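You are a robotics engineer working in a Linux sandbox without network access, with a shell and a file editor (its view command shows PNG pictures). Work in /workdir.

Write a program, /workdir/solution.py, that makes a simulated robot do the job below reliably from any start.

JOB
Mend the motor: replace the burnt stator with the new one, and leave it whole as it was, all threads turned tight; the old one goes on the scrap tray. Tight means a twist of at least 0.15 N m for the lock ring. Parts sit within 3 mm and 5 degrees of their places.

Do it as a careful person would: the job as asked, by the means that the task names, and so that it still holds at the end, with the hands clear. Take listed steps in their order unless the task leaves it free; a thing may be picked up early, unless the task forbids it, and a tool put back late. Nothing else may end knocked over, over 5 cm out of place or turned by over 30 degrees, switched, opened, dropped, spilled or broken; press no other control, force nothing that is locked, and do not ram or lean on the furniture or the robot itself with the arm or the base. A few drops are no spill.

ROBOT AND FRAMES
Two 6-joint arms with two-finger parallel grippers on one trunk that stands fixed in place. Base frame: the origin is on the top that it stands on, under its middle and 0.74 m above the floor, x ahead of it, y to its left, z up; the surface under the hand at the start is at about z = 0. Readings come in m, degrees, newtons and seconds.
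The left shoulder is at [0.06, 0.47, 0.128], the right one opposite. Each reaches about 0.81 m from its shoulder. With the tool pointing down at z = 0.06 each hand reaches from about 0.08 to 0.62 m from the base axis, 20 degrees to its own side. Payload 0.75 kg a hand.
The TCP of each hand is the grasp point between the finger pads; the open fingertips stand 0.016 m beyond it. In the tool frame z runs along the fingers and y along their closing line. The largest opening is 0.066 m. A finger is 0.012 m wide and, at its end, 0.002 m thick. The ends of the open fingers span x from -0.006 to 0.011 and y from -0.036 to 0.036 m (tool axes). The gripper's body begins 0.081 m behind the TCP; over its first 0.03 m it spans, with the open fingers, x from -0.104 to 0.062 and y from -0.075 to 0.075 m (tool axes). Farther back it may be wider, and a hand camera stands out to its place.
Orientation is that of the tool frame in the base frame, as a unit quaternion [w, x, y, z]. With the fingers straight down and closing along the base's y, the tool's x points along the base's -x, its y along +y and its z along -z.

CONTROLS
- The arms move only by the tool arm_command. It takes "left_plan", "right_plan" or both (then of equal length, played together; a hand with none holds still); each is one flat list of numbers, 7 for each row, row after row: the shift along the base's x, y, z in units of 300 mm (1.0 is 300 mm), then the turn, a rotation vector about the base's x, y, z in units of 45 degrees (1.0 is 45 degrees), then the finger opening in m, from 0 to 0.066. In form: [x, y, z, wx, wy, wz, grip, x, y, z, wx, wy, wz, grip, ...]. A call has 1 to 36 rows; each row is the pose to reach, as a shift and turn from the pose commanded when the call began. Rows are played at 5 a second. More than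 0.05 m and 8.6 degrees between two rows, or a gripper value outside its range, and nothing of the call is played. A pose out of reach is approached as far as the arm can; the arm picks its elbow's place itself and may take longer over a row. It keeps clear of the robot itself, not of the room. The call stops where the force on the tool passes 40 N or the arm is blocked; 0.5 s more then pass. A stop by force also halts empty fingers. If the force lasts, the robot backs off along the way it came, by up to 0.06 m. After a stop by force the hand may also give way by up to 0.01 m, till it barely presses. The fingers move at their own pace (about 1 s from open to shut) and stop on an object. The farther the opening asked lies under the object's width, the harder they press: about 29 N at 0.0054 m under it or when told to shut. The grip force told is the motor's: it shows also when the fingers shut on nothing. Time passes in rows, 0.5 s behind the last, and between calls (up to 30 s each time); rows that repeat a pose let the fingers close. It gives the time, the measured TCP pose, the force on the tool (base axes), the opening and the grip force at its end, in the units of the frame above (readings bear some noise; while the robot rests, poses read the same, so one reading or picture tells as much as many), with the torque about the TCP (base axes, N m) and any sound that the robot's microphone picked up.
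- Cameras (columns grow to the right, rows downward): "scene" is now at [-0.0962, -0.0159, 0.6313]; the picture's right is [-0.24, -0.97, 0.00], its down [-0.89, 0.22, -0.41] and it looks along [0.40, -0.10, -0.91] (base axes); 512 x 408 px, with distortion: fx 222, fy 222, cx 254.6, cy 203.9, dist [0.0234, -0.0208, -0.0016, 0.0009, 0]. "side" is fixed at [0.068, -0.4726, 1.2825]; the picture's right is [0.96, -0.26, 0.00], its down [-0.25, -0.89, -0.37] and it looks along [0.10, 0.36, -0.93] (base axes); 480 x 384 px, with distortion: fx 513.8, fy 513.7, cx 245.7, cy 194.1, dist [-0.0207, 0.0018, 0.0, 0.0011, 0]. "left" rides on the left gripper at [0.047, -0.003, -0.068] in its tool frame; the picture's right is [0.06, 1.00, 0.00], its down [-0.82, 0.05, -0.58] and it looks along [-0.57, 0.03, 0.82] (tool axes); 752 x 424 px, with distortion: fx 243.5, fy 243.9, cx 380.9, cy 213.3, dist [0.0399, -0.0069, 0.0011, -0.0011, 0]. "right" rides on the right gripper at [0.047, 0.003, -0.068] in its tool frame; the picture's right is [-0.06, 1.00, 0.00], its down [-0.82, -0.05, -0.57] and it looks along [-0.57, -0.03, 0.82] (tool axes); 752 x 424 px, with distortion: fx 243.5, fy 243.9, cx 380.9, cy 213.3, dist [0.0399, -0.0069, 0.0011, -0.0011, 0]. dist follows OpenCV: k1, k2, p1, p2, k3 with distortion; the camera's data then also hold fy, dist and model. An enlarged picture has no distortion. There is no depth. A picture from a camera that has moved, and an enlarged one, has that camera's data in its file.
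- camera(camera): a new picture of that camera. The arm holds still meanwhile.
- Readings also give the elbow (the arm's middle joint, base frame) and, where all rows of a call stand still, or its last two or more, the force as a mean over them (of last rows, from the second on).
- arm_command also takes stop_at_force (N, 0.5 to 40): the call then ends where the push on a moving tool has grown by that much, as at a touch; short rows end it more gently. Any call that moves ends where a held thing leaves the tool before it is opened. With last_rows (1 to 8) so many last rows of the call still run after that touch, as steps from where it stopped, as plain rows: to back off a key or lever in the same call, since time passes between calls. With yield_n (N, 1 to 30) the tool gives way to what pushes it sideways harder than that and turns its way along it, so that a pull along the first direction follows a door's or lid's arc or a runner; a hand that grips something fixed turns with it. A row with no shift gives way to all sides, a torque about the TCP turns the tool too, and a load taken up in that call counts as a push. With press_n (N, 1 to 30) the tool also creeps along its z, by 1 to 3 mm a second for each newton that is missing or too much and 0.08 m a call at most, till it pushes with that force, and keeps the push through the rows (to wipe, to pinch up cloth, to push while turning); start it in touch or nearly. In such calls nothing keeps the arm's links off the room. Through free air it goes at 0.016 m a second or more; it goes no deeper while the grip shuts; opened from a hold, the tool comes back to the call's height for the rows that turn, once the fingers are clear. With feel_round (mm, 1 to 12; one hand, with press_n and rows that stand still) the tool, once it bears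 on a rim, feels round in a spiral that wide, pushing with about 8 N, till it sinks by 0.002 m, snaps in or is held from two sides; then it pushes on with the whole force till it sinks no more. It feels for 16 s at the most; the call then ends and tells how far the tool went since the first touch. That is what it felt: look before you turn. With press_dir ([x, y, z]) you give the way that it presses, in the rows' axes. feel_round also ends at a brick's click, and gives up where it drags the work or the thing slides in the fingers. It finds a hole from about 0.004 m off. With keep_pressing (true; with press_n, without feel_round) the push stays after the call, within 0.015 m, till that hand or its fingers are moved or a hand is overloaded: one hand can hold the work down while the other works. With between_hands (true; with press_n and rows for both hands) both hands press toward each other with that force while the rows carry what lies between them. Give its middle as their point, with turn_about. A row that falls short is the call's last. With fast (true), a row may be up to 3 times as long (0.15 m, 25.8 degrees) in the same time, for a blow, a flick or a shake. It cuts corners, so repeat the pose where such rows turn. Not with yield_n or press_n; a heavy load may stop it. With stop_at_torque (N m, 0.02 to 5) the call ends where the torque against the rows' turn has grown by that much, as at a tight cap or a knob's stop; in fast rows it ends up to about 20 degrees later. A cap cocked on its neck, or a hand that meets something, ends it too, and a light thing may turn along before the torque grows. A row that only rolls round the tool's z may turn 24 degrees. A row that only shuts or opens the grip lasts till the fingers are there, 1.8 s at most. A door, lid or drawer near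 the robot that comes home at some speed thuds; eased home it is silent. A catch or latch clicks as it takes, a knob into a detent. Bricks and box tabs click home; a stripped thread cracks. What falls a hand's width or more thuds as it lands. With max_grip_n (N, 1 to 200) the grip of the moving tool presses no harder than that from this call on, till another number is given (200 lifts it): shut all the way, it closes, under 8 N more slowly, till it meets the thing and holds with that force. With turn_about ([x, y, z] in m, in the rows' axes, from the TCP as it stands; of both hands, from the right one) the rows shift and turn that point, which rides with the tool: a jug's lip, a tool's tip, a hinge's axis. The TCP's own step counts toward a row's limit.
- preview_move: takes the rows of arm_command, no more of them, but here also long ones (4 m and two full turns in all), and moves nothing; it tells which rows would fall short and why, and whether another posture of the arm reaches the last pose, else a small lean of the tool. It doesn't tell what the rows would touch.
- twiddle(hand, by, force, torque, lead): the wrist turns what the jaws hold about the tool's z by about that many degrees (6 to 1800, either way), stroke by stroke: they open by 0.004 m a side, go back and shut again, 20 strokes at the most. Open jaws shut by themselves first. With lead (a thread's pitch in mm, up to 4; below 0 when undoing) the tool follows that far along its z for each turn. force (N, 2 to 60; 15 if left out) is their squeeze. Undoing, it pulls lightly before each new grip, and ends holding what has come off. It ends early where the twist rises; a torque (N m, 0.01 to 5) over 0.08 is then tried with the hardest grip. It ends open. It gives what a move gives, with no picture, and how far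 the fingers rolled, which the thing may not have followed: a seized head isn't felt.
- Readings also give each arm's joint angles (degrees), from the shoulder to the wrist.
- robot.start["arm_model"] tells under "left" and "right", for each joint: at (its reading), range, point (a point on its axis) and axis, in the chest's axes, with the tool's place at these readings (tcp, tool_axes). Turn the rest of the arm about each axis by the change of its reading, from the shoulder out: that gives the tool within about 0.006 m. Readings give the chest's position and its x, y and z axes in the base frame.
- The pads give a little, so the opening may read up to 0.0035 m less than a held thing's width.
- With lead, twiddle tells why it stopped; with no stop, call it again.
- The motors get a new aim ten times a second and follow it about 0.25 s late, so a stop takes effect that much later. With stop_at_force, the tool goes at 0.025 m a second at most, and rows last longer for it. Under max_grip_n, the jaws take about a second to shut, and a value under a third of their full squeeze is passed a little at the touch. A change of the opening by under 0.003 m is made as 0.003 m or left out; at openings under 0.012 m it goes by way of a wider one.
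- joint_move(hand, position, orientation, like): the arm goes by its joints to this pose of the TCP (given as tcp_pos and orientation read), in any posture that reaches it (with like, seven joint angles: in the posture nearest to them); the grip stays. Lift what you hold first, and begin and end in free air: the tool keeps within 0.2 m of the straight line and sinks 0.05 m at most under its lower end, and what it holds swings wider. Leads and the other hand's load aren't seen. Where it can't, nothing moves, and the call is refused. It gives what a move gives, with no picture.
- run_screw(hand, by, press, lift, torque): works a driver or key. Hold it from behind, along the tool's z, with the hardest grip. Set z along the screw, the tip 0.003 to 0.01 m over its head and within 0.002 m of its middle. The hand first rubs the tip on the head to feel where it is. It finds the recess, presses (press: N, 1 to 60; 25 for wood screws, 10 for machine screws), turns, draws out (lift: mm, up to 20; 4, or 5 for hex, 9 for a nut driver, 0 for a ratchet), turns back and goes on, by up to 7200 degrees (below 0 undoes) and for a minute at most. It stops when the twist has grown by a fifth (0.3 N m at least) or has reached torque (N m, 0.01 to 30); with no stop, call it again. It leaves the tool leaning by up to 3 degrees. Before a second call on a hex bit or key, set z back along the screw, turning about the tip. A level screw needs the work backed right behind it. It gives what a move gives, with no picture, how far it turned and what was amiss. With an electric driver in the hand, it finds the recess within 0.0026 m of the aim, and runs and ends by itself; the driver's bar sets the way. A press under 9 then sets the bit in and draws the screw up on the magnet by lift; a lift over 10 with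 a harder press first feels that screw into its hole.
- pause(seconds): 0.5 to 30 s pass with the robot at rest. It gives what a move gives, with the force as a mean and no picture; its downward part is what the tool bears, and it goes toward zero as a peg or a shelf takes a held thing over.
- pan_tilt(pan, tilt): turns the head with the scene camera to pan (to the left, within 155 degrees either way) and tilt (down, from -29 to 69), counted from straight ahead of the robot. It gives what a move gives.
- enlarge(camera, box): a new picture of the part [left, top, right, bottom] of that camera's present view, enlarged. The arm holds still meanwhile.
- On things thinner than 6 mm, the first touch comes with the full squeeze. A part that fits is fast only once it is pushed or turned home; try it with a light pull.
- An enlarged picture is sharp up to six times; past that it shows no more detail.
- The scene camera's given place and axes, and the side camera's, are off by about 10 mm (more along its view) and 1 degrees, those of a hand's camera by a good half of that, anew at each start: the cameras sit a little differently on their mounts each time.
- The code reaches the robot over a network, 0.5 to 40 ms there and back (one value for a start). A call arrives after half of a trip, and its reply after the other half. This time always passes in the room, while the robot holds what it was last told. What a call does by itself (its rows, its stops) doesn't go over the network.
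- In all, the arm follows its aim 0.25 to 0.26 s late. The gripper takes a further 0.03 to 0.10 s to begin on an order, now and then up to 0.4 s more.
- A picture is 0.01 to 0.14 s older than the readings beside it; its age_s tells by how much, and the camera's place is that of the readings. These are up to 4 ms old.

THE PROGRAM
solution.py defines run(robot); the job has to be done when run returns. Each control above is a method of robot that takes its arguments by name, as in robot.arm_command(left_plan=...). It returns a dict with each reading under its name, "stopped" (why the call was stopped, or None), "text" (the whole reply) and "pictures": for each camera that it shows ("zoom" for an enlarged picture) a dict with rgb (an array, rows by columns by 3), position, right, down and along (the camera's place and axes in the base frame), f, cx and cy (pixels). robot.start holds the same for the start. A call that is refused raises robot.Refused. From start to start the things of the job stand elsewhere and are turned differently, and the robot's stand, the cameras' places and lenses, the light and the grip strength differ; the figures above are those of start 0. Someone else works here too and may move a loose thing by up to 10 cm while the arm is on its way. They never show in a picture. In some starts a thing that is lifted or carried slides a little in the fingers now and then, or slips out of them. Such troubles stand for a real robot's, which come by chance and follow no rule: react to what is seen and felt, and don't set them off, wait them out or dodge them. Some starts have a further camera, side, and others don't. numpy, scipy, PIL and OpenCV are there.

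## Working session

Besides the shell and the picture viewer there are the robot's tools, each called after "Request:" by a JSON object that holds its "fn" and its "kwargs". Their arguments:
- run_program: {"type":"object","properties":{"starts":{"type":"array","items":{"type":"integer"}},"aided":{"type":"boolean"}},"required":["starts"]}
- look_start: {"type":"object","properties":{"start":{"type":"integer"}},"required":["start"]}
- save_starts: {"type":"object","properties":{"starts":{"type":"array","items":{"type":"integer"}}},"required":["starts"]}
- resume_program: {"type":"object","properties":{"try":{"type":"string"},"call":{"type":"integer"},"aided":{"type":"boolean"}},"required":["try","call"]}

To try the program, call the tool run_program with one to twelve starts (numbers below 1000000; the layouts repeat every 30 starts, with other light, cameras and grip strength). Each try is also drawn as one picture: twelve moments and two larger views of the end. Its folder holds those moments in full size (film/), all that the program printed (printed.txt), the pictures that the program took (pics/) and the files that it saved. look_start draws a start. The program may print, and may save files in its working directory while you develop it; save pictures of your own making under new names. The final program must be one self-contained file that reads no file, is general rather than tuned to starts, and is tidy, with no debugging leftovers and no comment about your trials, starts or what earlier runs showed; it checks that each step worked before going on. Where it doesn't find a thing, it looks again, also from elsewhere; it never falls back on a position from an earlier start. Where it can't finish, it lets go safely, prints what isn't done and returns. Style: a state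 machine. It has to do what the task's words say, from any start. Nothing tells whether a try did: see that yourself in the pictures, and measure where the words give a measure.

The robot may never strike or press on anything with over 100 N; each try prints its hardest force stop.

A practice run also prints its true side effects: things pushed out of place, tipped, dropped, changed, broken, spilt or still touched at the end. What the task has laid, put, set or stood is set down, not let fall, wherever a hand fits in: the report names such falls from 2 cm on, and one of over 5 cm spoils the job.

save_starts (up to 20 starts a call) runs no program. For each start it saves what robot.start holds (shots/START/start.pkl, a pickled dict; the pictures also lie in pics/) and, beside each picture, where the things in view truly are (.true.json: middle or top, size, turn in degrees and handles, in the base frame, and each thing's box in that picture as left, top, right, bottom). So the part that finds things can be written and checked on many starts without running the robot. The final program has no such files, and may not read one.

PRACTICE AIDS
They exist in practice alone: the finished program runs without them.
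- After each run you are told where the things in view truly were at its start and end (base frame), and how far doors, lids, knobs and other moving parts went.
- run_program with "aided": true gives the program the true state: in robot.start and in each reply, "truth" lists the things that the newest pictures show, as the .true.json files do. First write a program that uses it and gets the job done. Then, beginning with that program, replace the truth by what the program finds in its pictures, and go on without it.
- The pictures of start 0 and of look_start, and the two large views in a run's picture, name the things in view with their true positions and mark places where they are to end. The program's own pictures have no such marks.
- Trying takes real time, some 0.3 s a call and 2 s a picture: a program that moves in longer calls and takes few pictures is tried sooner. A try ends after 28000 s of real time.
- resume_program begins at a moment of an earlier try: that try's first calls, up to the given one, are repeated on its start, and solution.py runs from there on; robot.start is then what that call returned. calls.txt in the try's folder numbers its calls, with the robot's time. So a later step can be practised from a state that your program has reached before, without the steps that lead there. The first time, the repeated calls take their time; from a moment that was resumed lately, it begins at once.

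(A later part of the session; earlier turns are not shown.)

```bash
cd /workdir && cat src/h_room.py
```

```text
# ---------------------------------------------------------------- room to move; solids are rows (x, y, radius, low, high)

MARGIN = 0.03
TRUNK = np.array([(0.0, 0.0, 0.055, 0.0, 0.02), (0.0, 0.0, 0.04, 0.0, 0.7)])
TABLE = np.array([(0.0, 0.0, 2.0, -0.1, 0.0)])


def placed(bulk, T):
    solids = np.array(bulk, float)
    foot = apply(T, solids[:, [0, 1, 3]])
    return np.c_[foot[:, :2], solids[:, 2], foot[:, 2], foot[:, 2] + solids[:, 4] - solids[:, 3]]


def hand_bulk(opening):
    """The fingers, the body and the camera, in the tool's frame."""
    fingers = [(x, side * (opening / 2 + 0.001 + min(0.45 * back, 0.025)), TIP[2] - back)
               for back in (0, 0.012, 0.025, 0.04, 0.06, 0.08) for side in (-1, 1)
               for x in (0.006 + 0.19 * back, -0.001 - 0.36 * back)]
    body = [(x, y, -0.081) for x in np.linspace(-0.104, 0.062, 7) for y in np.linspace(-0.075, 0.075, 7)]
    camera = [(x, y, -0.055) for x in (0.03, 0.07) for y in (-0.022, 0.022)]
    return np.array([(x, y, 0.002, z, z + 0.05) for x, y, z in fingers + body + camera])


def gaps(movers, solids):
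    """For each mover and solid: the gap sideways, and how far the mover is above and below the solid."""
    a, b = movers[:, None], solids[None]
    return (np.hypot(a[..., 0] - b[..., 0], a[..., 1] - b[..., 1]) - a[..., 2] - b[..., 2],
            a[..., 3] - b[..., 4], b[..., 3] - a[..., 4])


def clearance(movers, solids):
    return float(np.max(gaps(movers, solids), 0).min(initial=1.0))


def rise(movers, solids):
    """By how much movers have to be raised to pass over the solids."""
    beside, above, _ = gaps(movers, solids)
    return float(np.where(beside < MARGIN, MARGIN - above, 0).max(initial=0.0))


def nearby(solids, place, distance):
    return solids[np.hypot(*(solids[:, :2] - place[:2]).T) - solids[:, 2] < distance]


def best(choices):
    """Of tuples that begin with a cost, the cheapest."""
    return min(choices, key=lambda choice: choice[0])


def upright(T):
    return shift(*T[:3, 3]) @ turn(EZ, heading(T[:3, 0]))


def grasp(part, pose, side, tilt):
    """The tool's pose for taking a part that stands at a pose."""
    return pose @ hand_pose(part.grip * EZ, side, tilt)


def hold_of(part, side, tilt):
    """The pose, in the tool's frame, of a part that is taken so."""
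    return inv(grasp(part, np.eye(4), side, tilt))


class Room:
    """Where things are believed to be, and the choices of grasps, places and ways that follow from it."""

    def __init__(self, shoulders):
        self.stand, self.scrap, self.spares, self.leaflet = Stand(), ScrapTray(), SparesTray(), Leaflet()
        self.guard, self.rotor, self.ring, self.old, self.new = Guard(), Rotor(), Ring(), OldStator(), NewStator()
        self.parts = [self.guard, self.rotor, self.ring, self.old, self.new]
        self.bases = np.array([(x, y, 0.1, 0, 0.17) for x, y, _ in shoulders])
        self.table = np.zeros((0, 3))       # the outline of the free table
        self.shunned = []                   # places where putting something by has failed

    def things(self, *without):
        return [thing for thing in [self.stand, self.scrap, self.spares, self.leaflet, *self.parts]
                if thing.pose is not None and thing not in without]

    def walls(self):
        """What is too high to pass over: the robot's trunk, and the wall right behind the leaflet."""
        back = 0.6 if self.leaflet.pose is None else self.leaflet.place[0] + 0.2
        return np.vstack([TRUNK, (back + 10, 0, 10, 0, 2)])

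    def groups(self, *without, robot=True):
        return [placed(thing.bulk, thing.pose) for thing in self.things(*without)] + [self.walls(), self.bases] * robot

    def obstacles(self, *without, robot=True):
        return np.concatenate([np.zeros((0, 5))] + self.groups(*without, robot=robot))

    def seat(self, part, turns=0):
        return self.stand.pose @ shift(0, 0, part.seat) @ turn(EZ, part.home_yaw + turns * part.repeat)

    def on_stand(self, part):
        if part.pose is None:
            return False
        off = part.place - self.stand.place
        return np.hypot(*off[:2]) < 0.006 and part.seat - 0.008 < off[2] < part.entry - 0.002

    def move_stand(self, pose):
        """Notes a new pose of the stand, and of all that is on it."""
        for part in list(filter(self.on_stand, self.parts)):
            part.pose = pose @ inv(self.stand.pose) @ part.pose
        self.stand.pose = pose

    def strain(self, arm, part, tool, groups):
        """How awkward it is to work on a part with the tool at a pose: little reach, little room, much roll."""
        hand = placed(hand_bulk(part.width + 0.014), tool)
        reach = min(arm.reach(tool), arm.reach(raised(tool, part.lift)))
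        room = [clearance(hand, nearby(solids, tool[:3, 3], 0.2)) for solids in groups]
        return (np.exp(-np.maximum([reach] + room, -0.1) / 0.01).sum() + 0.03 * (arm.roll(tool) / 90) ** 2
                + 0.001 * lean(tool @ DOWN))

    def best_seat(self, arm, part, hold):
        """The strain of the best turn at which to mount a part that is held so, and the part's pose then."""
        groups = self.groups(self.stand, *self.parts)
        seats = [self.seat(part, turns) for turns in range(360 // part.repeat)]
        return best((self.strain(arm, part, seat @ inv(hold), groups) + 0.02 * (turns > 0), seat)
                    for turns, seat in enumerate(seats))

    def best_drop(self, arm, part, hold):
        """The strain of the best turn at which to lay a part that is held so on the scrap tray, and its pose then."""
        groups = self.groups(part)
        poses = [shift(*self.scrap.place + self.scrap.floor * EZ) @ turn(EZ, yaw) for yaw in range(0, 360, 15)]
        return best((self.strain(arm, part, pose @ inv(hold), groups), pose) for pose in poses)

    def best_grasp(self, arm, part, then=None):
        """The strain, side and tilt of the best way to take a part where it is; then: what is to be done with it."""
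        groups = self.groups(part)
        if self.on_stand(part):
            groups = self.groups(self.stand, *filter(self.on_stand, self.parts))
        choices = [(self.strain(arm, part, grasp(part, part.pose, side, tilt), groups), side, tilt)
                   for tilt in part.tilts for side in part.sides]
        if then:
            choices = [(cost + then(arm, part, hold_of(part, side, tilt))[0], side, tilt) for cost, side, tilt in choices]
        return best(choices)

    def best_arm(self, arms, part, then=None):
        """The arm that takes a part with more ease and then does something with it, or else puts it by."""
        def strain(arm):
            cost, side, tilt = self.best_grasp(arm, part, then)
            return cost if then else cost + self.parking(arm, part, hold_of(part, side, tilt))[0]

        return min(arms, key=strain)

    def reserved(self, *without):
        """The room that a hand will need over the trays and over the parts that are put by."""
        spots = [(self.scrap.place, 0.01)] + [(part.place, part.grip) for part in self.parts
                                              if part not in without and not self.on_stand(part)]
        return np.array([solid for (x, y, _), height in spots
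                         for solid in ((x, y, 0.045, 0, 0.3), (x, y, 0.105, height + 0.09, 0.3))])

    def parking(self, arm, part, hold):
        """The strain of putting by a part that is held so at the roomiest place on the table, and its pose then."""
        solids, kept, hand = self.obstacles(part), self.reserved(part), hand_bulk(part.width + 0.014)
        footprint = max(np.hypot(x, y) + radius for x, y, radius, low, _ in part.bulk if low == 0)
        side, choices = yaw_of(inv(hold)), []
        for way in -np.sign(arm.chain.shoulder[1]) * np.arange(-24, 76, 3):
            for radius in np.arange(0.24, 0.52, 0.02):
                place = arm.chain.shoulder * (1, 1, 0) + radius * toward(way)
                near = nearby(solids, place, 0.2)
                edge = cv2.pointPolygonTest(self.table[:, :2].astype(np.float32), place[:2].tolist(), True) - footprint
                if min(edge, clearance(placed(part.bulk[:1], shift(*place)), near)) < 0:
                    continue
                rolls = []
                for roll in (0, -30, 30, -60, 60, -90, 90):
                    pose = shift(*place) @ turn(EZ, way + roll - side)
                    tool = pose @ inv(hold)
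                    room = min(edge, clearance(placed(part.bulk, pose), np.concatenate([near, kept])),
                               clearance(placed(hand, tool), near),
                               arm.reach(tool) + 0.015, arm.reach(raised(tool, 0.05)) + 0.015)
                    if room > 0.002:
                        rolls.append((2 * np.exp(-room / 0.015) + 0.0005 * abs(roll)
                                      + sum(np.linalg.norm(place - other) < 0.07 for other in self.shunned)
                                      + 0.2 * np.linalg.norm(place - self.stand.place), pose))
                choices += sorted(rolls, key=lambda choice: choice[0])[:1]
        distinct, start = [], raised(part.pose, 0.02) @ inv(hold)
        for cost, pose in sorted(choices, key=lambda choice: choice[0]):
            if len(distinct) < 8 and all(np.linalg.norm((pose - other)[:3, 3]) > 0.05 for _, other in distinct):
                distinct.append((cost + self.way(arm, start, raised(pose, MARGIN) @ inv(hold), part, hold)[0], pose))
        return best(distinct + [(np.inf, None)])

    def way(self, arm, start, goal, part, hold):
        """The strain and the poses of a way for the hand, and a part that it may hold, over and round everything."""
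        foot, hand = arm.chain.shoulder * (1, 1, 0), hand_bulk(part.width if part else OPEN)
        solids = np.concatenate([self.obstacles(part, robot=False), self.bases, TABLE])
        shares = np.linspace(0, 1, len(arm.line(start, goal, 0.02)) + 1)
        (first, way0), (last, way1) = ((np.hypot(*(T[:3, 3] - foot)[:2]), heading(T[:3, 3] - foot)) for T in (start, goal))
        routes = [((0, 1), (first, last), (way0, way1))]
        if len(shares) > 8:
            routes += [((0, 0.25, 0.75, 1), (first, radius, radius, last),
                        (way0, way0 + cut * (way1 - way0), way1 - cut * (way1 - way0), way1))
                       for radius in np.arange(0.25, 0.47, 0.03) for cut in (0, 0.25)]
        plans, straight = [], arm.between(start, goal, shares)
        for knots, radii, ways in routes:
            poses = [frame(T[:3, :3], foot + radius * toward(way) + T[2, 3] * EZ)
                     for T, radius, way in zip(straight, np.interp(shares, knots, radii), np.interp(shares, knots, ways))]
            heights, crowding = [], 0.0
            for T in poses:
                movers = np.concatenate([placed(hand, T)] + ([placed(part.bulk, T @ hold)] if part else []))
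                heights.append(T[2, 3] + rise(movers, nearby(solids, T[:3, 3], 0.22)))
                crowding = max(crowding, 0.02 - clearance(movers, self.walls()))
            heights = ndimage.maximum_filter1d(heights, 3)
            heights = np.minimum(np.maximum.accumulate(heights), np.maximum.accumulate(heights[::-1])[::-1])
            poses = [raised(T, height - T[2, 3]) for T, height in zip(poses, heights)]
            short = max(0.0, 0.005 - min(arm.reach(T) for T in poses))
            plans.append((heights.max() + heights.mean() + 0.2 * np.abs(np.diff(radii)).sum() + 30 * (short + crowding), poses))
        return best(plans)
```

```bash
cd /workdir && cat src/i_sight.py
```

```text
# ---------------------------------------------------------------- keeping the room up to date from pictures

GOOD = 0.55     # the share of a model's edges that has to agree with a picture


class Lost(Trouble):
    def __init__(self, thing):
        super().__init__(f"the {thing.name} isn't seen where it was expected")
        self.thing = thing


class Sight:
    def __init__(self, room):
        self.room = room

    def hidden(self, eye, thing):
        return hidden_by([other for other in self.room.things(thing) if other.solids], eye.camera(), eye.cover())

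    def note(self, eye, views, thing, fit):
        """Takes a fit as a thing's pose."""
        room, pose = self.room, eye.camera() @ fit.pose
        if lean(pose) < 5 or thing not in room.parts:
            pose = upright(pose)
        pose[2, 3] *= thing in room.parts
        if thing is room.stand:
            room.move_stand(pose)
        thing.pose = pose
        if thing in room.parts:
            if room.on_stand(thing):
                thing.pose[:2, 3] = room.stand.place[:2]
            self.note_turn(eye, views, thing)

    def note_turn(self, eye, views, part):
        """Takes a part's turn from its pattern, as the sharpest picture that holds all of it shows it."""
        if part.pattern and not part.lies:
            T, hidden = inv(eye.camera()) @ part.pose, self.hidden(eye, part)
            rim = apply(T, circle(part.pattern[0][-1], part.pattern[1], "").points)
            view = views[-1] if views[-1].inside(views[-1].project(rim)).mean() > 0.8 else views[0]
            part.pose = part.pose @ turn(EZ, pattern_turn(view, part, T, hidden) or 0)

    def search(self, eye, view, thing, centre, span, tries=4):
        """Looks for a thing within span of a place, first where nothing else is known. Gives its fit, or None."""
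        camera, hidden = eye.camera(), self.hidden(eye, thing)
        places = sweep(view, camera, thing, centre, span, hidden)[:25]
        taken = behind(camera[:3, 3], places + thing.mark[2] * EZ, self.room.obstacles(thing, robot=False))
        slack = [0.02, 0.02, 0.01 if isinstance(eye, Arm) or thing.period else 0.003, 1.5, 1.5, 10]
        for place in places[np.argsort(taken, kind="stable")][:tries]:
            views = eye.closer(view, apply(inv(camera), place + thing.detail))
            fit = align(views, camera, thing, place, thing.stances(), slack, hidden)
            if fit.share() < GOOD + 0.15 and thing in self.room.parts and isinstance(eye, Arm):
                fallen = align(views, camera, thing, place, thing.tumbles(), [0.02, 0.02, 0.02, 15, 15, 15], hidden)
                fit = fallen if fallen.share() > max(fit.share(), GOOD) + 0.1 else fit
            if fit.share() > GOOD:
                self.note(eye, views, thing, fit)
                return fit
        return None

    def locate(self, arm, part, views=None):
        """Measures the pose of a part that is about where it is believed to be. Tells whether it is there."""
        camera, hidden = arm.camera(), self.hidden(arm, part)
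        guess, slack = inv(camera) @ part.pose, [0.01, 0.01, 0.005, 1, 1, 5]
        views = views or arm.closer(arm.look(), apply(guess, part.detail))
        fit = refine(views, part.model, guess, slack, [20, 12, 8, 5, 4], hidden)
        if fit.share() < GOOD + 0.15:
            fit = max(fit, align(views, camera, part, part.place, part.stances(), slack, hidden), key=Fit.share)
        if fit.share() > GOOD:
            self.note(arm, views, part, fit)
        return fit.share() > GOOD

    def fingers(self, arm):
        """Fits the fingers in the hand's camera, which tells how that sits on the hand."""
        views = arm.closer(arm.look(), apply(arm.tool_in_camera, finger_edges(arm.opening).points))
        return find_fingers(views, arm.tool_in_camera, arm.opening)

    def stand(self, arm, detail=None):
        """Measures the hand's pose against the stand, and the held part's in the hand. Gives the pictures."""
        stand, view = self.room.stand, arm.look()
        if arm.held:
            self.hold(arm, [view])
        hidden, guess, slack = self.hidden(arm, stand), inv(arm.camera()) @ stand.pose, [0.005] * 3 + [1.0] * 3
        fit = refine([view], stand.model, guess, slack, [30, 20, 12, 8, 5], hidden)
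        if fit.share() < GOOD + 0.15:
            tries = [best_shift(view, stand.model, shift(*(scale * guess[:3, 3])) @ turn(unit(guess[:3, 3]), roll)
                                @ frame(guess[:3, :3]), 0.2, hidden) for roll in (-5, 0, 5) for scale in (0.92, 1, 1.08)]
            other = max((refine([view], stand.model, pose, [0.03] * 3 + [5] * 3, [40, 25, 15, 8, 5], hidden, guess)
                         for pose, _ in sorted(tries, key=lambda t: -t[1])[:3]), key=Fit.share)
            fit = other if other.share() > fit.share() + 0.1 else fit
        if fit.share() < GOOD:
            raise Lost(stand)
        views = [view] if detail is None else arm.closer(view, apply(fit.pose @ inv(stand.pose), detail))
        fit = refine(views, stand.model, fit.pose, slack, [8, 5, 4], hidden)
        if arm.held:
            self.hold(arm, views)
        if arm.anchored and np.linalg.norm((fit.pose - guess)[:3, 3]) > 0.015:
            self.note(arm, views, stand, fit)
        arm.anchor(stand.pose @ inv(fit.pose) @ arm.tool_in_camera)
        return views

    def hold(self, arm, views=None):
        """Measures how the held part sits in the fingers, where it may have slid or turned."""
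        part, guess, cover = arm.held, arm.tool_in_camera @ arm.hold, arm.cover()
        views = views or arm.closer(arm.look(), apply(guess, part.detail))
        fit = refine(views, part.model, guess, [0.002] * 3 + [2] * 3, [20, 12, 8, 5, 4], cover)
        if fit.share() < GOOD + 0.15:
            for swing in (0, -5, 5, -10, 10, -20, 20):
                swung = arm.tool_in_camera @ shift(*TIP) @ turn(EY, swing) @ shift(*-TIP) @ arm.hold
                start = best_shift(views[0], part.model, swung, 0.08, cover)[0]
                other = refine(views, part.model, start, [0.005] * 3 + [3, 3, 8], [30, 20, 12, 8, 5, 4], cover, swung)
                fit = other if other.share() > fit.share() + 0.03 else fit
        if fit.share() > GOOD - 0.1:
            arm.hold = inv(arm.tool_in_camera) @ fit.pose
            arm.carry()
```

```bash
cd /workdir && cat src/j_job.py
```

```text
# ---------------------------------------------------------------- what the hands can do

HOVER = 0.05
WHOLE_TABLE = np.array([0.3, 0.0, 0.0]), (0.36, 0.6)


class Worker:
    def __init__(self, robot):
        self.robot, self.head = robot, Head(robot)
        self.arms = self.left, self.right = Arm(robot, "left"), Arm(robot, "right")
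        self.room = Room([arm.chain.shoulder for arm in self.arms])
        self.sight, self.busy = Sight(self.room), set(self.arms)

    def travel(self, arm, goal):
        """Goes straight up, over whatever is in the way, and straight down to a goal. The other arm makes room."""
        for other in self.busy - {arm}:
            self.rest(other)
        self.busy.add(arm)
        self.fly(arm, goal)

    def fly(self, arm, goal):
        way = self.room.way(arm, arm.pose(), goal, arm.held, arm.hold)[1]
        for leg in ([arm.pose(), way[0]], way, [way[-1], goal]):
            if np.abs(leg[-1] - leg[0]).max() > 0.002:
                arm.follow([pose for a, b in zip(leg, leg[1:]) for pose in arm.line(a, b, 0.025)])

    def rest(self, arm):
        """Takes a hand to straight ahead of its shoulder, where it is out of the way and hides nothing."""
        if arm in self.busy:
            place = arm.chain.shoulder * (1, 1, 0) + (0.31, 0, max(0.25, arm.tip()[2] * (not arm.anchored)))
            level = turn(EZ, -yaw_of(arm.pose())) @ frame(arm.pose()[:3, :3]) if arm.held else DOWN
            self.fly(arm, shift(*place) @ level @ shift(*-TIP))
            self.busy.remove(arm)

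    def nearer_arm(self, place):
        return min(self.arms, key=lambda arm: np.linalg.norm(place - arm.chain.shoulder))

    def view_pose(self, arm, place, height, aback=0.0):
        """A pose from which the hand's camera sees a place, as near over it as the arm reaches with ease."""
        way = heading(place - arm.chain.shoulder)
        poses = [hand_pose(place * (1, 1, 0) + height * EZ - back * toward(way), way, tilt)
                 for back in aback + np.arange(0, 0.17, 0.04) for tilt in (0, 10, 20)]
        return max(poses, key=lambda pose: min(arm.reach(pose), 0.02))

    def overview(self, pan=0):
        for arm in self.arms:
            self.rest(arm)
        self.robot.pan_tilt(pan=pan, tilt=58)
        return self.head.look()

    def find(self, thing):
        """Searches the whole table for a thing: with the head, then with the hands' cameras."""
        for pan in (0, 20, -20):
            if self.sight.search(self.head, self.overview(pan), thing, *WHOLE_TABLE):
                return
        places = [np.array([x, y, 0.0]) for y in (0.0, 0.2, 0.42, -0.2, -0.42) for x in (0.15, 0.33) if x > abs(y) / 2]
        if thing.pose is not None:
            places = [thing.place * (1, 1, 0)] + sorted(places, key=lambda place: np.linalg.norm(place - thing.place))
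        for place in places:
            arm = self.nearer_arm(place)
            if not arm.held:
                arm.set_grip(OPEN)
                self.travel(arm, self.view_pose(arm, place, 0.2))
                if self.sight.search(arm, arm.look(), thing, place, (0.2, 0.2), 2):
                    return
        raise Trouble(f"the {thing.name} isn't seen anywhere")

    def calibrate(self, arm):
        """Measures how a hand's camera sits, turning the hand till the fingers stand out against the table."""
        self.rest(arm)
        self.busy.add(arm)
        fits, place = [], arm.tip()
        for yaw in (60, 100, 20):
            arm.move(hand_pose(place, -np.sign(place[1]) * yaw))
            fits.append(self.sight.fingers(arm))
            if fits[-1].share() > 0.9:
                break
        best = max(fits, key=Fit.share)
        if best.share() < 0.7:
            raise Trouble(f"the {arm.name} camera doesn't make out its fingers")
        arm.tool_in_camera = best.pose

    def anchor(self, arm):
        """Calibrates an arm on the stand before its first work."""
        if not arm.anchored:
            self.travel(arm, self.view_pose(arm, self.room.stand.place, 0.21))
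            self.sight.stand(arm)

    def examine(self, arm, part):
        """Measures where a part is from close by. Tells whether it was seen."""
        if not self.room.on_stand(part):
            return self.sight.locate(arm, part)
        views = self.sight.stand(arm, apply(part.pose, part.detail))
        return self.sight.locate(arm, part, views)

    def holder(self, part):
        return next((arm for arm in self.arms if arm.held is part), None)

    def take(self, part, then=None):
        """Grips a part where it is now, and pulls it clear if that is on the stand. Gives the arm that has it."""
        arm = self.holder(part)
        if not arm:
            arm = self.room.best_arm(self.arms, part, then)
            self.grip(arm, part, *self.approach(arm, part, then))
        if self.room.on_stand(part):
            arm.move(raised(arm.pose(), part.entry + 0.008 - part.place[2]), 0.004)
        return arm

    def approach(self, arm, part, then=None):
        """Brings the open hand over a part, following it if it has been moved. Gives the side and tilt to take it by."""
        self.anchor(arm)
        arm.set_grip(OPEN)
        for _ in range(4):
            side, tilt = self.room.best_grasp(arm, part, then)[1:]
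            planned = grasp(part, part.pose, side, tilt)
            self.travel(arm, raised(planned, HOVER))
            if self.room.on_stand(part):
                self.sight.note_turn(arm, self.sight.stand(arm), part)
            elif not self.sight.search(arm, arm.look(), part, part.place, (0.13, 0.13), 2):
                raise Lost(part)
            change = difference(grasp(part, part.pose, side, tilt), planned)
            if np.linalg.norm(change[:3]) < 0.02 and abs(change[5]) < np.radians(16):
                return side, tilt
        raise Trouble(f"the {part.name} doesn't stay in one place")

    def grip(self, arm, part, side, tilt):
        """From over a part: looks once more, brings the fingers round it and shuts them."""
        arm.set_grip(part.width + 0.014)
        arm.move(raised(grasp(part, part.pose, side, tilt), part.top - part.grip + 0.008), 0.015)
        yaw = part.yaw + side
        if not self.examine(arm, part) and not self.room.on_stand(part):
            raise Lost(part)
        target = grasp(part, part.pose, side if part.repeat > 30 else yaw - part.yaw, tilt)
        arm.move(target, 0.008)
        arm.settle(target)
        if np.linalg.norm(arm.miss(target)[:3]) > 0.004:
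            raise Trouble(f"the fingers don't get round the {part.name}")
        arm.set_grip(0.0)
        if not arm.holds(part):
            raise Trouble(f"the fingers shut to {arm.opening / MM:.0f} mm, which isn't the {part.name}")
        arm.held, arm.hold = part, inv(arm.pose()) @ part.pose

    def release(self, arm, height):
        """Opens the fingers a little and draws the hand up."""
        part, arm.held = arm.held, None
        part.pose = upright(part.pose)
        arm.set_grip(part.width + 0.014)
        arm.move(raised(arm.pose(), height), 0.008)

    def set_down(self, arm, pose):
        """From over a pose: lowers the held part till it stands there, lets go and checks that it does."""
        part = arm.held
        self.sight.hold(arm)
        arm.move(raised(pose, 0.012) @ inv(arm.hold), 0.01)
        if not arm.feel(-1, 3.0, 0.034):
            raise Trouble(f"nothing bears the {part.name} where it was to stand")
        arm.relax()
        self.release(arm, part.top - part.grip + 0.015)
        if not self.sight.locate(arm, part):
            raise Lost(part)

    def put_by(self, arm):
        pose = self.room.parking(arm, arm.held, arm.hold)[1]
        if pose is None:
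            raise Trouble(f"there is no room on the table for the {arm.held.name}")
        self.room.shunned.append(pose[:3, 3])
        self.travel(arm, raised(pose, MARGIN) @ inv(arm.hold))
        self.set_down(arm, pose)
        self.room.shunned.pop()

    def put_on_tray(self, arm):
        tray = self.room.scrap
        for _ in range(4):
            place = tray.place
            self.travel(arm, self.view_pose(arm, place, 0.13, 0.03))
            if not self.sight.search(arm, arm.look(), tray, place, (0.13, 0.13), 2):
                raise Lost(tray)
            if np.linalg.norm(tray.place - place) < 0.025:
                pose = self.room.best_drop(arm, arm.held, arm.hold)[1]
                self.travel(arm, raised(pose, HOVER + 0.01) @ inv(arm.hold))
                return self.set_down(arm, pose)
        raise Trouble("the scrap tray doesn't stay in one place")

    def mount(self, arm):
        """Puts the held part on the stand, pushes it as far as it goes and lets go."""
        part, stand = arm.held, self.room.stand
        seat = inv(stand.pose) @ self.room.best_seat(arm, part, arm.hold)[1]

        def at(height):
            return raised(stand.pose @ seat, height - part.seat) @ inv(arm.hold)

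        def look():
            detail = np.concatenate([apply(pose, part.detail) for pose in (part.pose, stand.pose @ seat)])
            self.sight.stand(arm, detail)

        for _ in range(3):
            self.travel(arm, at(part.seat + part.lift))
            look()
            if np.hypot(*(part.place - stand.place)[:2]) < 0.015:
                break
        arm.move(at(part.seat + part.lift))
        for _ in range(4):
            arm.move(at(part.entry + 0.01), 0.01)
            look()
            arm.settle(at(part.entry + 0.007), arm.hold[:3, 3], within=0.001, height=0.003, tries=3)
            look()
            if self.enter(arm, at(part.entry)):
                break
            arm.move(raised(arm.pose(), 0.008), 0.004)
        else:
            raise Trouble(f"the {part.name} doesn't find its way onto the stand")
        arm.feel(-1, part.push, part.entry - part.seat + 0.05)
        arm.relax()
        self.release(arm, part.top - part.grip + 0.012)
        if part.snaps and not arm.snapped:
            raise Trouble(f"the {part.name} wasn't heard to snap home")

    def enter(self, arm, target):
        """Lowers the held part past the stand's entry, steering it all the way. Tells whether it went in."""
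        part, blocked = arm.held, 0
        for _ in range(24):
            miss = arm.miss(target, arm.hold[:3, 3])
            if miss[2] > 0.004:
                return True
            height, drop = part.place[2], blocked % 2 == 0 and np.hypot(*miss[:2]) < 0.0008 + 0.3 * max(-miss[2], 0)
            arm.steer(target, arm.hold[:3, 3], 0.002 * drop)
            blocked = blocked + 1 if height - part.place[2] < 0.0005 and (drop or blocked % 2) else 0
            if blocked > 8:
                break
        return False

    def check_seat(self, arm, part, height):
        """Looks whether a part sits on the stand, no higher than it should."""
        part.pose[:2, 3] = self.room.stand.place[:2]
        if not self.examine(arm, part) or not self.room.on_stand(part):
            raise Lost(part)
        if part.place[2] > height + 0.0013:
            raise Trouble(f"the {part.name} sits {(part.place[2] - height) / MM:.1f} mm too high")

    def grip_ring(self, arm, roll):
        """Takes a fresh grip on the ring on the stand, with the wrist rolled for a stroke."""
        ring = self.room.ring
        self.grip(arm, ring, heading(ring.place - arm.chain.shoulder) + roll - ring.yaw, 0)

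    def twist(self, arm, start, angles, lean_on):
        """Turns the hand from its pose at the grip about the thread, following the pitch and leaning along it."""
        axis = shift(*self.room.stand.place)
        way = arm.solve([axis @ turn(EZ, angle) @ inv(axis) @ raised(start, Ring.pitch * angle / 360 + lean_on)
                         for angle in angles])
        arm.play(way, onward=True)
        return np.hypot(*(arm.held.place - self.room.stand.place)[:2])

    def unscrew(self, arm):
        """Turns the ring, stroke by stroke, till a light pull lifts it off."""
        ring = self.room.ring
        self.approach(arm, ring)
        for _ in range(8):
            self.grip_ring(arm, -150)
            start, last = arm.pose(), ring.place[2] > ring.thread_start - 0.001
            for angles in np.split(np.arange(7.5, 301, 7.5), 4):
                if self.twist(arm, start, angles, 0.001) > 0.004:
                    break
            if last:
                arm.feel(1, 5.0, 0.008)
            if ring.place[2] > ring.thread_start + 0.003:
                return
            self.release(arm, 0.008)
        raise Trouble("the lock ring doesn't come off its thread")

    def screw_tight(self, arm):
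        """Runs the ring down and goes on till the twist, less the wrist's own friction, is well above tight."""
        ring = self.room.ring
        self.approach(arm, ring)
        start, readings = arm.pose(), []
        for step in range(1, 6):
            arm.play(arm.solve([start @ turn(EZ, 3 * step)]) * 2, onward=step > 1)
            readings.append(arm.torque[2])
        friction, twists = np.mean(readings[1:]), [0.0, 0.0]
        for _ in range(9):
            self.grip_ring(arm, 150)
            start, angle, slow = arm.pose(), 0, 0
            while angle < 300 and slow < 16 and sorted(twists)[-2] < 0.24:
                step = 3 if slow else 10
                off = self.twist(arm, start, [-angle - step / 2, -angle - step], -0.0015)
                angle += step
                twists.append(arm.torque[2] - friction)
                slow = slow + 1 if max(twists[-7 if slow else -1:]) > 0.13 else 0
                if off > 0.0035:
                    break
            self.release(arm, 0.008)
            if sorted(twists)[-2] >= 0.24 or sum(twist > 0.19 for twist in twists) >= 8:
                return
        raise Trouble(f"the lock ring took a twist of only {sorted(twists)[-2]:.2f} N m")


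# ---------------------------------------------------------------- the job, as a state machine

class State(enum.Enum):
    SURVEY = "find the things"
    GUARD_OFF = "take the guard off"
    ROTOR_OFF = "pull the rotor off"
    RING_OFF = "unscrew the lock ring"
    SCRAP_STATOR = "put the burnt stator on the scrap tray"
    FIT_STATOR = "fit the new stator"
    RING_ON = "put the lock ring on"
    TIGHTEN = "turn the lock ring tight"
    ROTOR_ON = "push the rotor on"
    GUARD_ON = "push the guard on"
    WITHDRAW = "take the hands away"
    RECOVER = "get back to a safe pose"
    GIVE_UP = "let go"
    END = "end"


STEPS = list(State)[:list(State).index(State.RECOVER)]
ATTEMPTS = 6


class Job(Worker):
    """Each state has the method of its name, which starts from wherever things are and checks its own result."""

    def __init__(self, robot):
        super().__init__(robot)
        self.state = self.step = State.SURVEY
        self.trouble, self.attempts = None, 0

    def advance(self):
        """Carries out the present state and goes over to the next."""
        state = self.state
        try:
            getattr(self, state.name.lower())()
        except Trouble as trouble:
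            print(f"Trying to {state.value}: {trouble}.")
            self.trouble, self.attempts = trouble, self.attempts + 1
            following = State.RECOVER if self.attempts < ATTEMPTS else State.GIVE_UP
        else:
            following = self.step
            if state is self.step:
                following = self.step = (STEPS + [State.END])[STEPS.index(state) + 1]
                self.attempts = 0
        self.state = State.END if state is State.GIVE_UP else following

    def survey(self):
        room, head = self.room, self.head
        for arm in self.arms:
            self.calibrate(arm)
        view = self.overview()
        fit = self.sight.search(head, view, room.stand, *WHOLE_TABLE)
        if fit:
            head.error = inv(head.told) @ room.stand.pose @ inv(fit.pose)
        else:
            self.find(room.stand)
            view = self.overview()
        for part in (room.guard, room.rotor, room.ring, room.old):
            part.pose = room.seat(part)
        self.sight.note_turn(head, [view], room.rotor)
        room.rotor.home_yaw = room.rotor.yaw - room.stand.yaw
        for thing in (room.scrap, room.new):
            if not self.sight.search(head, view, thing, *WHOLE_TABLE):
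                self.find(thing)
                view = self.overview()
            room.leaflet.pose = find_leaflet(view, head.camera(), room.obstacles(room.leaflet, robot=False))[1]
        room.spares.pose = shift(*room.new.place * (1, 1, 0))
        room.table = table_outline(view, head.camera(), room.obstacles(room.leaflet, robot=False))

    def guard_off(self):
        self.put_by(self.take(self.room.guard))

    def rotor_off(self):
        self.put_by(self.take(self.room.rotor))

    def ring_off(self):
        ring = self.room.ring
        if self.room.on_stand(ring) and not self.holder(ring):
            self.unscrew(self.nearer_arm(ring.place))
        self.put_by(self.take(ring))

    def scrap_stator(self):
        self.put_on_tray(self.take(self.room.old, self.room.best_drop))

    def refit(self, part, height):
        arm = self.take(part, self.room.best_seat)
        self.mount(arm)
        self.check_seat(arm, part, height)

    def fit_stator(self):
        self.refit(self.room.new, NewStator.seat)

    def ring_on(self):
        self.refit(self.room.ring, Ring.thread_start)

    def tighten(self):
        arm = self.nearer_arm(self.room.stand.place)
        self.screw_tight(arm)
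        self.check_seat(arm, self.room.ring, Ring.seat)

    def rotor_on(self):
        self.refit(self.room.rotor, Rotor.seat)

    def guard_on(self):
        self.refit(self.room.guard, Guard.seat)

    def withdraw(self):
        for arm in self.arms:
            self.rest(arm)

    def recover(self):
        """Frees the hands from what they may be caught on, and finds again what was lost."""
        lost = [self.trouble.thing] if isinstance(self.trouble, Lost) else []
        for arm in self.busy:
            arm.call("pause", seconds=1.0)
            part = arm.held
            if part and not arm.holds(part):
                arm.held = None
                lost.append(part)
            if arm.held and self.room.on_stand(part):
                arm.relax()
                self.release(arm, 0.03)
            else:
                if not arm.held:
                    arm.set_grip(min(OPEN, max(arm.opening + 0.012, 0.035)))
                arm.move(raised(arm.pose(), 0.03 * (arm.tip()[2] < 0.2)), 0.01)
        for thing in lost:
            self.find(thing)

    def give_up(self):
        print("Not done: " + "; ".join(step.value for step in STEPS[STEPS.index(self.step):-1]) + ".")
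        for arm in self.arms:
            if arm.held and arm.holds(arm.held):
                if self.room.on_stand(arm.held):
                    self.release(arm, 0.03)
                else:
                    self.put_by(arm)
        self.withdraw()


def run(robot):
    job = Job(robot)
    while job.state is not State.END:
        job.advance()
```

```bash
cd /workdir && cat src/a_geom.py src/b_view.py src/f_arm.py
```

```text
import enum

import cv2
import numpy as np
from scipy import ndimage
from scipy.spatial.transform import Rotation

MM = 0.001
EX, EY, EZ = np.eye(3)


# ---------------------------------------------------------------- geometry

def rot(vector):
    return Rotation.from_rotvec(vector).as_matrix()


def rotvec(matrix):
    return Rotation.from_matrix(matrix[:3, :3]).as_rotvec()


def frame(rotation=None, origin=(0, 0, 0)):
    T = np.eye(4)
    if rotation is not None:
        T[:3, :3] = rotation
    T[:3, 3] = origin
    return T


def shift(x, y, z):
    return frame(None, (x, y, z))


def turn(axis, degrees):
    return frame(rot(np.asarray(axis, float) * np.radians(degrees)))


def inv(T):
    return frame(T[:3, :3].T, -T[:3, :3].T @ T[:3, 3])


def apply(T, points):
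    return np.asarray(points, float) @ T[:3, :3].T + T[:3, 3]


def unit(v):
    return v / (np.linalg.norm(v, axis=-1, keepdims=True) + 1e-12)


def heading(v):
    return np.degrees(np.arctan2(v[1], v[0]))


def toward(degrees):
    return np.array([np.cos(np.radians(degrees)), np.sin(np.radians(degrees)), 0.0])


def wrap(degrees, period=360.0):
    return (degrees + period / 2) % period - period / 2


def lean(T):
    """Angle between a frame's z axis and the vertical, in degrees."""
    return np.degrees(np.arccos(np.clip(T[2, 2], -1, 1)))


# ---------------------------------------------------------------- pictures

class View:
    """A picture with its lens, its camera's nominal place, and colour maps."""

    def __init__(self, picture):
        self.rgb = np.asarray(picture["rgb"], np.float32)[..., :3]
        self.height, self.width = self.rgb.shape[:2]
        self.focal = np.array([picture["f"], picture.get("fy", picture["f"])], float)
        self.centre = np.array([picture["cx"], picture["cy"]], float)
        self.dist = np.array(picture.get("dist", np.zeros(5)), float)
        axes = np.array([picture["right"], picture["down"], picture["along"]], float).T
        u, _, vt = np.linalg.svd(axes)
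        self.pose = frame(u @ vt, picture["position"])
        self.maps = {}

    def project(self, points):
        """Pixels of points given in the camera's frame."""
        points = np.asarray(points, float)
        depth = np.maximum(points[..., 2], 1e-3)
        x, y = np.clip(points[..., 0] / depth, -2.2, 2.2), np.clip(points[..., 1] / depth, -2.2, 2.2)
        k1, k2, p1, p2, k3 = self.dist
        r2 = x * x + y * y
        s2 = np.minimum(r2, 3.5)
        gain = 1 + s2 * (k1 + s2 * (k2 + s2 * k3))
        xd = x * gain + 2 * p1 * x * y + p2 * (r2 + 2 * x * x)
        yd = y * gain + p1 * (r2 + 2 * y * y) + 2 * p2 * x * y
        return np.stack([xd, yd], -1) * self.focal + self.centre

    def rays(self, pixels):
        """Directions, in the camera's frame and of depth 1, through pixels."""
        pixels = np.asarray(pixels, float)
        ray = np.concatenate([(pixels - self.centre) / self.focal, np.ones(pixels.shape[:-1] + (1,))], -1)
        for _ in range(6):
            ray[..., :2] += (pixels - self.project(ray)) / self.focal
        return ray

    def inside(self, pixels, margin=2.0):
        return ((pixels[..., 0] > margin) & (pixels[..., 0] < self.width - 1 - margin)
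                & (pixels[..., 1] > margin) & (pixels[..., 1] < self.height - 1 - margin))

    def map(self, name):
        """How strongly each pixel has a colour, roughly independent of brightness."""
        if name not in self.maps:
            r, g, b = np.moveaxis(cv2.GaussianBlur(self.rgb, (0, 0), 0.7), -1, 0)
            level = (r + g + b) / 3 + 25
            self.maps[name] = {
                "any": lambda: 2 * np.sqrt(np.stack([r, g, b], -1) / 255 + 0.02),
                "yellow": lambda: (np.minimum(r, 1.3 * g) - b) / level,
                "blue": lambda: (b - r) / level - 0.5 * np.sqrt(level / 255),
                "teal": lambda: (np.minimum(g, 1.25 * b) - r) / level,
                "green": lambda: (g - r) / level,
                "orange": lambda: np.minimum(r - g, 1.5 * (g - b)) / level,
                "coil": lambda: (np.minimum(np.maximum(r, g), 1.5 * g) - b) / level,
                "red": lambda: (r - 1.5 * g) / level,
                "dark": lambda: -np.sqrt(np.maximum(np.maximum(r, g), b) / 255) * 1.5,
                "light": lambda: np.sqrt(np.minimum(np.minimum(r, g), b) / 255) * 1.5,
            }[name]().astype(np.float32)
        return self.maps[name]

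    def sample(self, image, pixels):
        flat = np.asarray(pixels, np.float32).reshape(-1, 2)
        rows = np.resize(flat, (len(flat) // 1024 + 1, 1024, 2))
        out = cv2.remap(image, rows, None, cv2.INTER_LINEAR, borderMode=cv2.BORDER_REPLICATE)
        return out.reshape(-1, *image.shape[2:])[:len(flat)].reshape(pixels.shape[:-1] + image.shape[2:])


class Stencil:
    """Directions in which a camera's view is blocked. Called with points of its frame, it tells which lie there."""

    SCALE, SIZE = 400, 1600

    def __init__(self):
        self.canvas = np.zeros((self.SIZE, self.SIZE), np.uint8)

    def spots(self, points):
        return np.round(points[..., :2] / np.maximum(points[..., 2:], 1e-3) * self.SCALE + self.SIZE / 2).astype(np.int32)

    def fill(self, corners):
        cv2.fillPoly(self.canvas, [self.spots(corners)], 1)

    def stroke(self, points, radius):
            if min(a[2], b[2]) > 0.01:
                width = int(2 * self.SCALE * radius / min(a[2], b[2])) + 4
                cv2.line(self.canvas, self.spots(a).tolist(), self.spots(b).tolist(), 1, width)

    def __call__(self, points):
        index = np.clip(self.spots(points), 0, self.SIZE - 1)
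        return self.canvas[index[..., 1], index[..., 0]] > 0


# ---------------------------------------------------------------- an arm with its hand and camera

OPEN = 0.066
DOWN = frame(np.diag([-1.0, 1.0, -1.0]))
SLACK = np.radians([0.27, 0.47, 0.37, 0.13, 0.09, 0.16])    # how far a joint's aim leads before it moves


class Trouble(Exception):
    """A step didn't work; the message tells what was seen or felt."""


class Eye:
    """A camera of the robot."""

    def __init__(self, robot, name):
        self.robot, self.name = robot, name

    def look(self):
        return View(self.robot.camera(camera=self.name)["pictures"][self.name])

    def closer(self, view, points):
        """The picture and, if it shows more, an enlargement round some points of the camera's frame."""
        pixels, size = view.project(points), np.array([view.width, view.height], float)
        low, high = np.clip([pixels.min(0), pixels.max(0)], 0, size)
        share = max((1.1 * (high - low) / size).max(), 1 / 6)
        if share > 0.7:
            return [view]
        corner = np.clip((low + high - share * size) / 2, 0, (1 - share) * size)
        box = [int(round(pixel)) for pixel in (*corner, *(corner + share * size))]
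        return [view, View(self.robot.enlarge(camera=self.name, box=box)["pictures"]["zoom"])]

    def cover(self):
        return Stencil()


class Head(Eye):
    def __init__(self, robot):
        super().__init__(robot, "scene")
        self.told, self.error = np.eye(4), np.eye(4)

    def look(self):
        view = super().look()
        self.told = view.pose
        return view

    def camera(self):
        return self.told @ self.error


def hand_pose(place, yaw, tilt=0.0):
    """Fingertips' middle at a place, the camera looking toward yaw, the fingers leaning that way by tilt."""
    return shift(*place) @ turn(EZ, yaw) @ turn(EY, -tilt) @ DOWN @ shift(*-TIP)


def yaw_of(tool):
    return heading(tool[:3, 1]) - 90


def raised(T, height):
    return shift(0, 0, height) @ T


class Arm(Eye):
    """Keeps an estimate of where the hand truly is, and moves it through the joints' friction."""

    def __init__(self, robot, name):
        super().__init__(robot, name)
        start = robot.start
        self.chain = Chain(start["arm_model"][name], frame(np.array(start["chest axes"]).T, start["chest position"]))
        self.offsets, self.bias, self.anchored = np.zeros(6), np.eye(4), False
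        self.held, self.hold, self.snapped = None, np.eye(4), False
        self.read(start)
        self.aim, self.before, self.slack, self.grip = self.joints, self.joints, np.zeros(6), OPEN
        self.tool_in_camera = inv(View(start["pictures"][name]).pose) @ self.chain.pose(self.joints)

    def call(self, control, **arguments):
        try:
            return self.read(getattr(self.robot, control)(**arguments))
        except self.robot.Refused as refusal:
            raise Trouble(f"{control} was refused: {refusal}") from refusal

    def read(self, reply):
        w, x, y, z = reply[self.name + "_orientation"]
        told = frame(Rotation.from_quat([x, y, z, w]).as_matrix(), reply[self.name + "_tcp_pos"])
        joints = np.radians(reply[self.name + "_joint angles"])[Chain.JOINTS]
        T, J = self.chain.forward(joints)
        weight = np.array([5, 5, 5, 0.5, 0.5, 0.5])
        self.joints = joints + np.linalg.lstsq(np.vstack([J * weight[:, None], np.eye(6)]),
                                               np.r_[difference(told, T) * weight, np.zeros(6)], rcond=None)[0]
        self.opening = reply[self.name + "_grip_width"]
        self.force = np.array(reply[self.name + "_ft_force"])
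        self.torque = np.array(reply[self.name + "_torque"])
        self.snapped |= any(sound in str(reply.get("heard")) for sound in ("snap", "click"))
        self.carry()
        return reply

    def carry(self):
        if self.held:
            self.held.pose = self.pose() @ self.hold

    def pose(self, joints=None):
        return self.bias @ self.chain.pose((self.joints if joints is None else joints) + self.offsets)

    def tip(self):
        return apply(self.pose(), TIP)

    def camera(self):
        return self.pose() @ inv(self.tool_in_camera)

    def bearing(self, tool):
        return heading(apply(tool, WRIST) - self.chain.shoulder)

    def roll(self, tool):
        """The hand's yaw, counted from the way that the arm points."""
        return wrap(yaw_of(tool) - self.bearing(tool))

    def reach(self, tool):
        """How far (m) a pose is within the arm's reach; below zero if it is beyond."""
        wrist = apply(inv(self.bias) @ tool, WRIST) - self.chain.shoulder
        flat, swing = np.hypot(*wrist[:2]), heading(wrist) - np.degrees(self.offsets[0]) * self.chain.axes[0, 2]
        return min(0.585 - np.linalg.norm(wrist), flat - 0.22, flat * np.radians(77 - abs(swing)),
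                   0.002 * (168 - abs(self.roll(tool))))

    def anchor(self, true_pose):
        """Takes a measured pose of the tool as the truth, and explains what it can by offsets of the joints."""
        spread = np.radians([1.0, 1.0, 1.0, 2.0, 2.0, 4.0])
        noise = np.r_[0.008, 0.008, 0.003, np.radians([0.2, 0.2, 1.0])]
        for _ in range(3):
            T, J = self.chain.forward(self.joints + self.offsets)
            A = np.vstack([J / noise[:, None], np.diag(1 / spread)])
            self.offsets = self.offsets + np.linalg.lstsq(
                A, np.r_[difference(true_pose, T) / noise, -self.offsets / spread], rcond=None)[0]
        self.bias, self.anchored = true_pose @ inv(self.chain.pose(self.joints + self.offsets)), True
        self.carry()

    def solve(self, poses):
        """Joint angles for poses that follow one another."""
        way = [self.joints + self.offsets]
        for pose in poses:
            way.append(self.chain.solve(inv(self.bias) @ pose, way[-1])[0])
        return [joints - self.offsets for joints in way[1:]]

    def between(self, start, end, shares):
        """Poses on the way from one to another, with the wrist rolling the way round that its range allows."""
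        yaws = [self.bearing(T) + self.roll(T) for T in (start, end)]
        leans = [rotvec(turn(EZ, -yaw) @ T @ inv(DOWN)) for yaw, T in zip(yaws, (start, end))]
        return [shift(*((1 - s) * start[:3, 3] + s * end[:3, 3])) @ turn(EZ, (1 - s) * yaws[0] + s * yaws[1])
                @ frame(rot((1 - s) * leans[0] + s * leans[1])) @ DOWN for s in shares]

    def line(self, start, end, step=0.03):
        angle = abs(self.roll(end) - self.roll(start)) + abs(self.bearing(end) - self.bearing(start))
        angle = max(angle, np.degrees(np.linalg.norm(difference(end, start)[3:])))
        count = int(np.ceil(max(np.linalg.norm(end[:3, 3] - start[:3, 3]) / step, angle / 7, 1e-3)))
        return self.between(start, end, np.arange(1, count + 1) / count)

    def play(self, way, onward=False, expect=None, **options):
        """Sends joint angles as rows, each led by what is left of the joint's dead band. Returns why it stopped.

        The rows start from where the joints are, or onward from where they were last sent, as in contact.
        """
        if not onward:
            stuck = np.clip(1 - np.sign(self.slack) * (self.joints - self.before) / np.radians(0.15), 0, 1)
            self.slack = np.clip(self.slack + stuck * (self.aim - self.joints), -SLACK, SLACK)
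            self.aim = self.before = self.joints
        origin, lead, rows = self.chain.pose(self.aim), np.zeros(6), []
        for joints in way:
            step = joints - self.aim
            wanted = np.clip(step / np.radians(0.06), -1, 1) * SLACK
            taken = np.where((wanted - self.slack) * step > 0, wanted - self.slack, 0) * (abs(step) > np.radians(0.02))
            self.aim, self.slack, lead = joints, self.slack + taken, lead + taken
            move = difference(self.chain.pose(joints + lead), origin)
            rows += [*(move[:3] / 0.3), *(np.degrees(move[3:]) / 45), self.grip]
        reply = self.call("arm_command", **{self.name + "_plan": [float(x) for x in rows]}, **options)
        stop = reply["stopped"] or next((key for key in reply if "out of reach" in key), None)
        if stop:
            self.aim, self.slack = self.joints, np.zeros(6)
            if not (expect and expect in stop):
                raise Trouble(f"the {self.name} arm was stopped: {stop}")
        return stop

    def follow(self, poses, onward=False, **options):
        """Goes through poses and comes to rest; any stop is trouble."""
        way = self.solve(poses)
        way += way[-1:]
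        for rows in np.array_split(way, int(np.ceil(len(way) / 30))):
            if self.play(rows, onward, **options):
                return True
            onward = True
        return False

    def move(self, target, step=0.03, **options):
        self.follow(self.line(self.pose(), target, step), **options)

    def miss(self, target, point=TIP):
        now = self.pose()
        return np.r_[apply(target, point) - apply(now, point), difference(target, now)[3:]]

    def jacobian(self, point):
        T, J = self.chain.forward(self.joints + self.offsets)
        J[:3] += np.cross(J[3:].T, T[:3, :3] @ point).T
        return J

    def settle(self, target, point=TIP, within=0.0007, degrees=0.8, height=0.0012, tries=6):
        """Brings a point that rides with the tool to its target; the wrist trims what the big joints can't."""
        weight = 1 / np.r_[within, within, height, [np.radians(degrees)] * 3]
        for _ in range(tries):
            miss = self.miss(target, point) * weight
            if max(np.linalg.norm(part) for part in np.split(miss, [2, 3])) < 1:
                return True
            J = self.jacobian(point)
            A, choices = J * weight[:, None], []
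            for still in range(8):
                free = np.array([not still & 1, not still & 2, not still & 4, True, True, True])
                step = np.zeros(6)
                step[free] = np.linalg.solve(A[:, free].T @ A[:, free] + 2e3 * np.eye(free.sum()), A[:, free].T @ miss)
                choices.append((np.sum((A @ step - miss) ** 2) + 0.25 * free.sum(), step))
            step = min(choices, key=lambda choice: choice[0])[1]
            size = max(np.linalg.norm(J[:3] @ step) / 0.025, np.linalg.norm(J[3:] @ step) / np.radians(5), 1)
            self.play([self.joints + step / size] * 3)
        return False

    def steer(self, target, point, drop):
        """One short step: the arm sinks by drop while the wrist brings a point over its target."""
        step = self.solve([raised(self.pose(), -drop)])[0] - self.joints
        weight = 1 / np.r_[0.0003, 0.0003, np.radians(1)]
        A = self.jacobian(point)[[0, 1, 5], 3:] * weight[:, None]
        step[3:] += 0.7 * np.linalg.solve(A.T @ A + 2e3 * np.eye(3), A.T @ (self.miss(target, point)[[0, 1, 5]] * weight))
        self.play([self.joints + step] * 2)

    def relax(self):
        """Takes back what the arm was sent beyond where it has got to, so that it stops pushing."""
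        self.play([(self.aim + self.joints) / 2] + [self.joints] * 2, onward=True)

    def set_grip(self, opening, **options):
        self.grip = opening
        self.play([self.aim] * 2, onward=True, **options)

    def feel(self, way, force, distance):
        """Goes up (way 1) or down (-1) in short steps till it is held back by a force or hears a snap. Tells if so."""
        start, free, was, self.snapped = self.pose(), None, self.tip()[2], False
        for step in range(1, int(distance / 0.002) + 1):
            self.play(self.solve([raised(start, 0.002 * way * step)]), onward=step > 1)
            against, height = -way * self.force[2], self.tip()[2]
            behind_aim = way * (self.pose(self.aim) - self.pose())[2, 3]
            if self.snapped or against > 35:
                return True
            if free is None or way * (height - was) > 0.0012:
                free = against if free is None else min(against, free + 1.0)
            elif against - free > force or behind_aim > 0.003 + force / 700:
                return True
            was = height
        return False

    def holds(self, part):
        return part.width - 0.004 < self.opening < part.width + 0.002

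    def cover(self):
        return finger_cover(self.tool_in_camera, self.opening)
```

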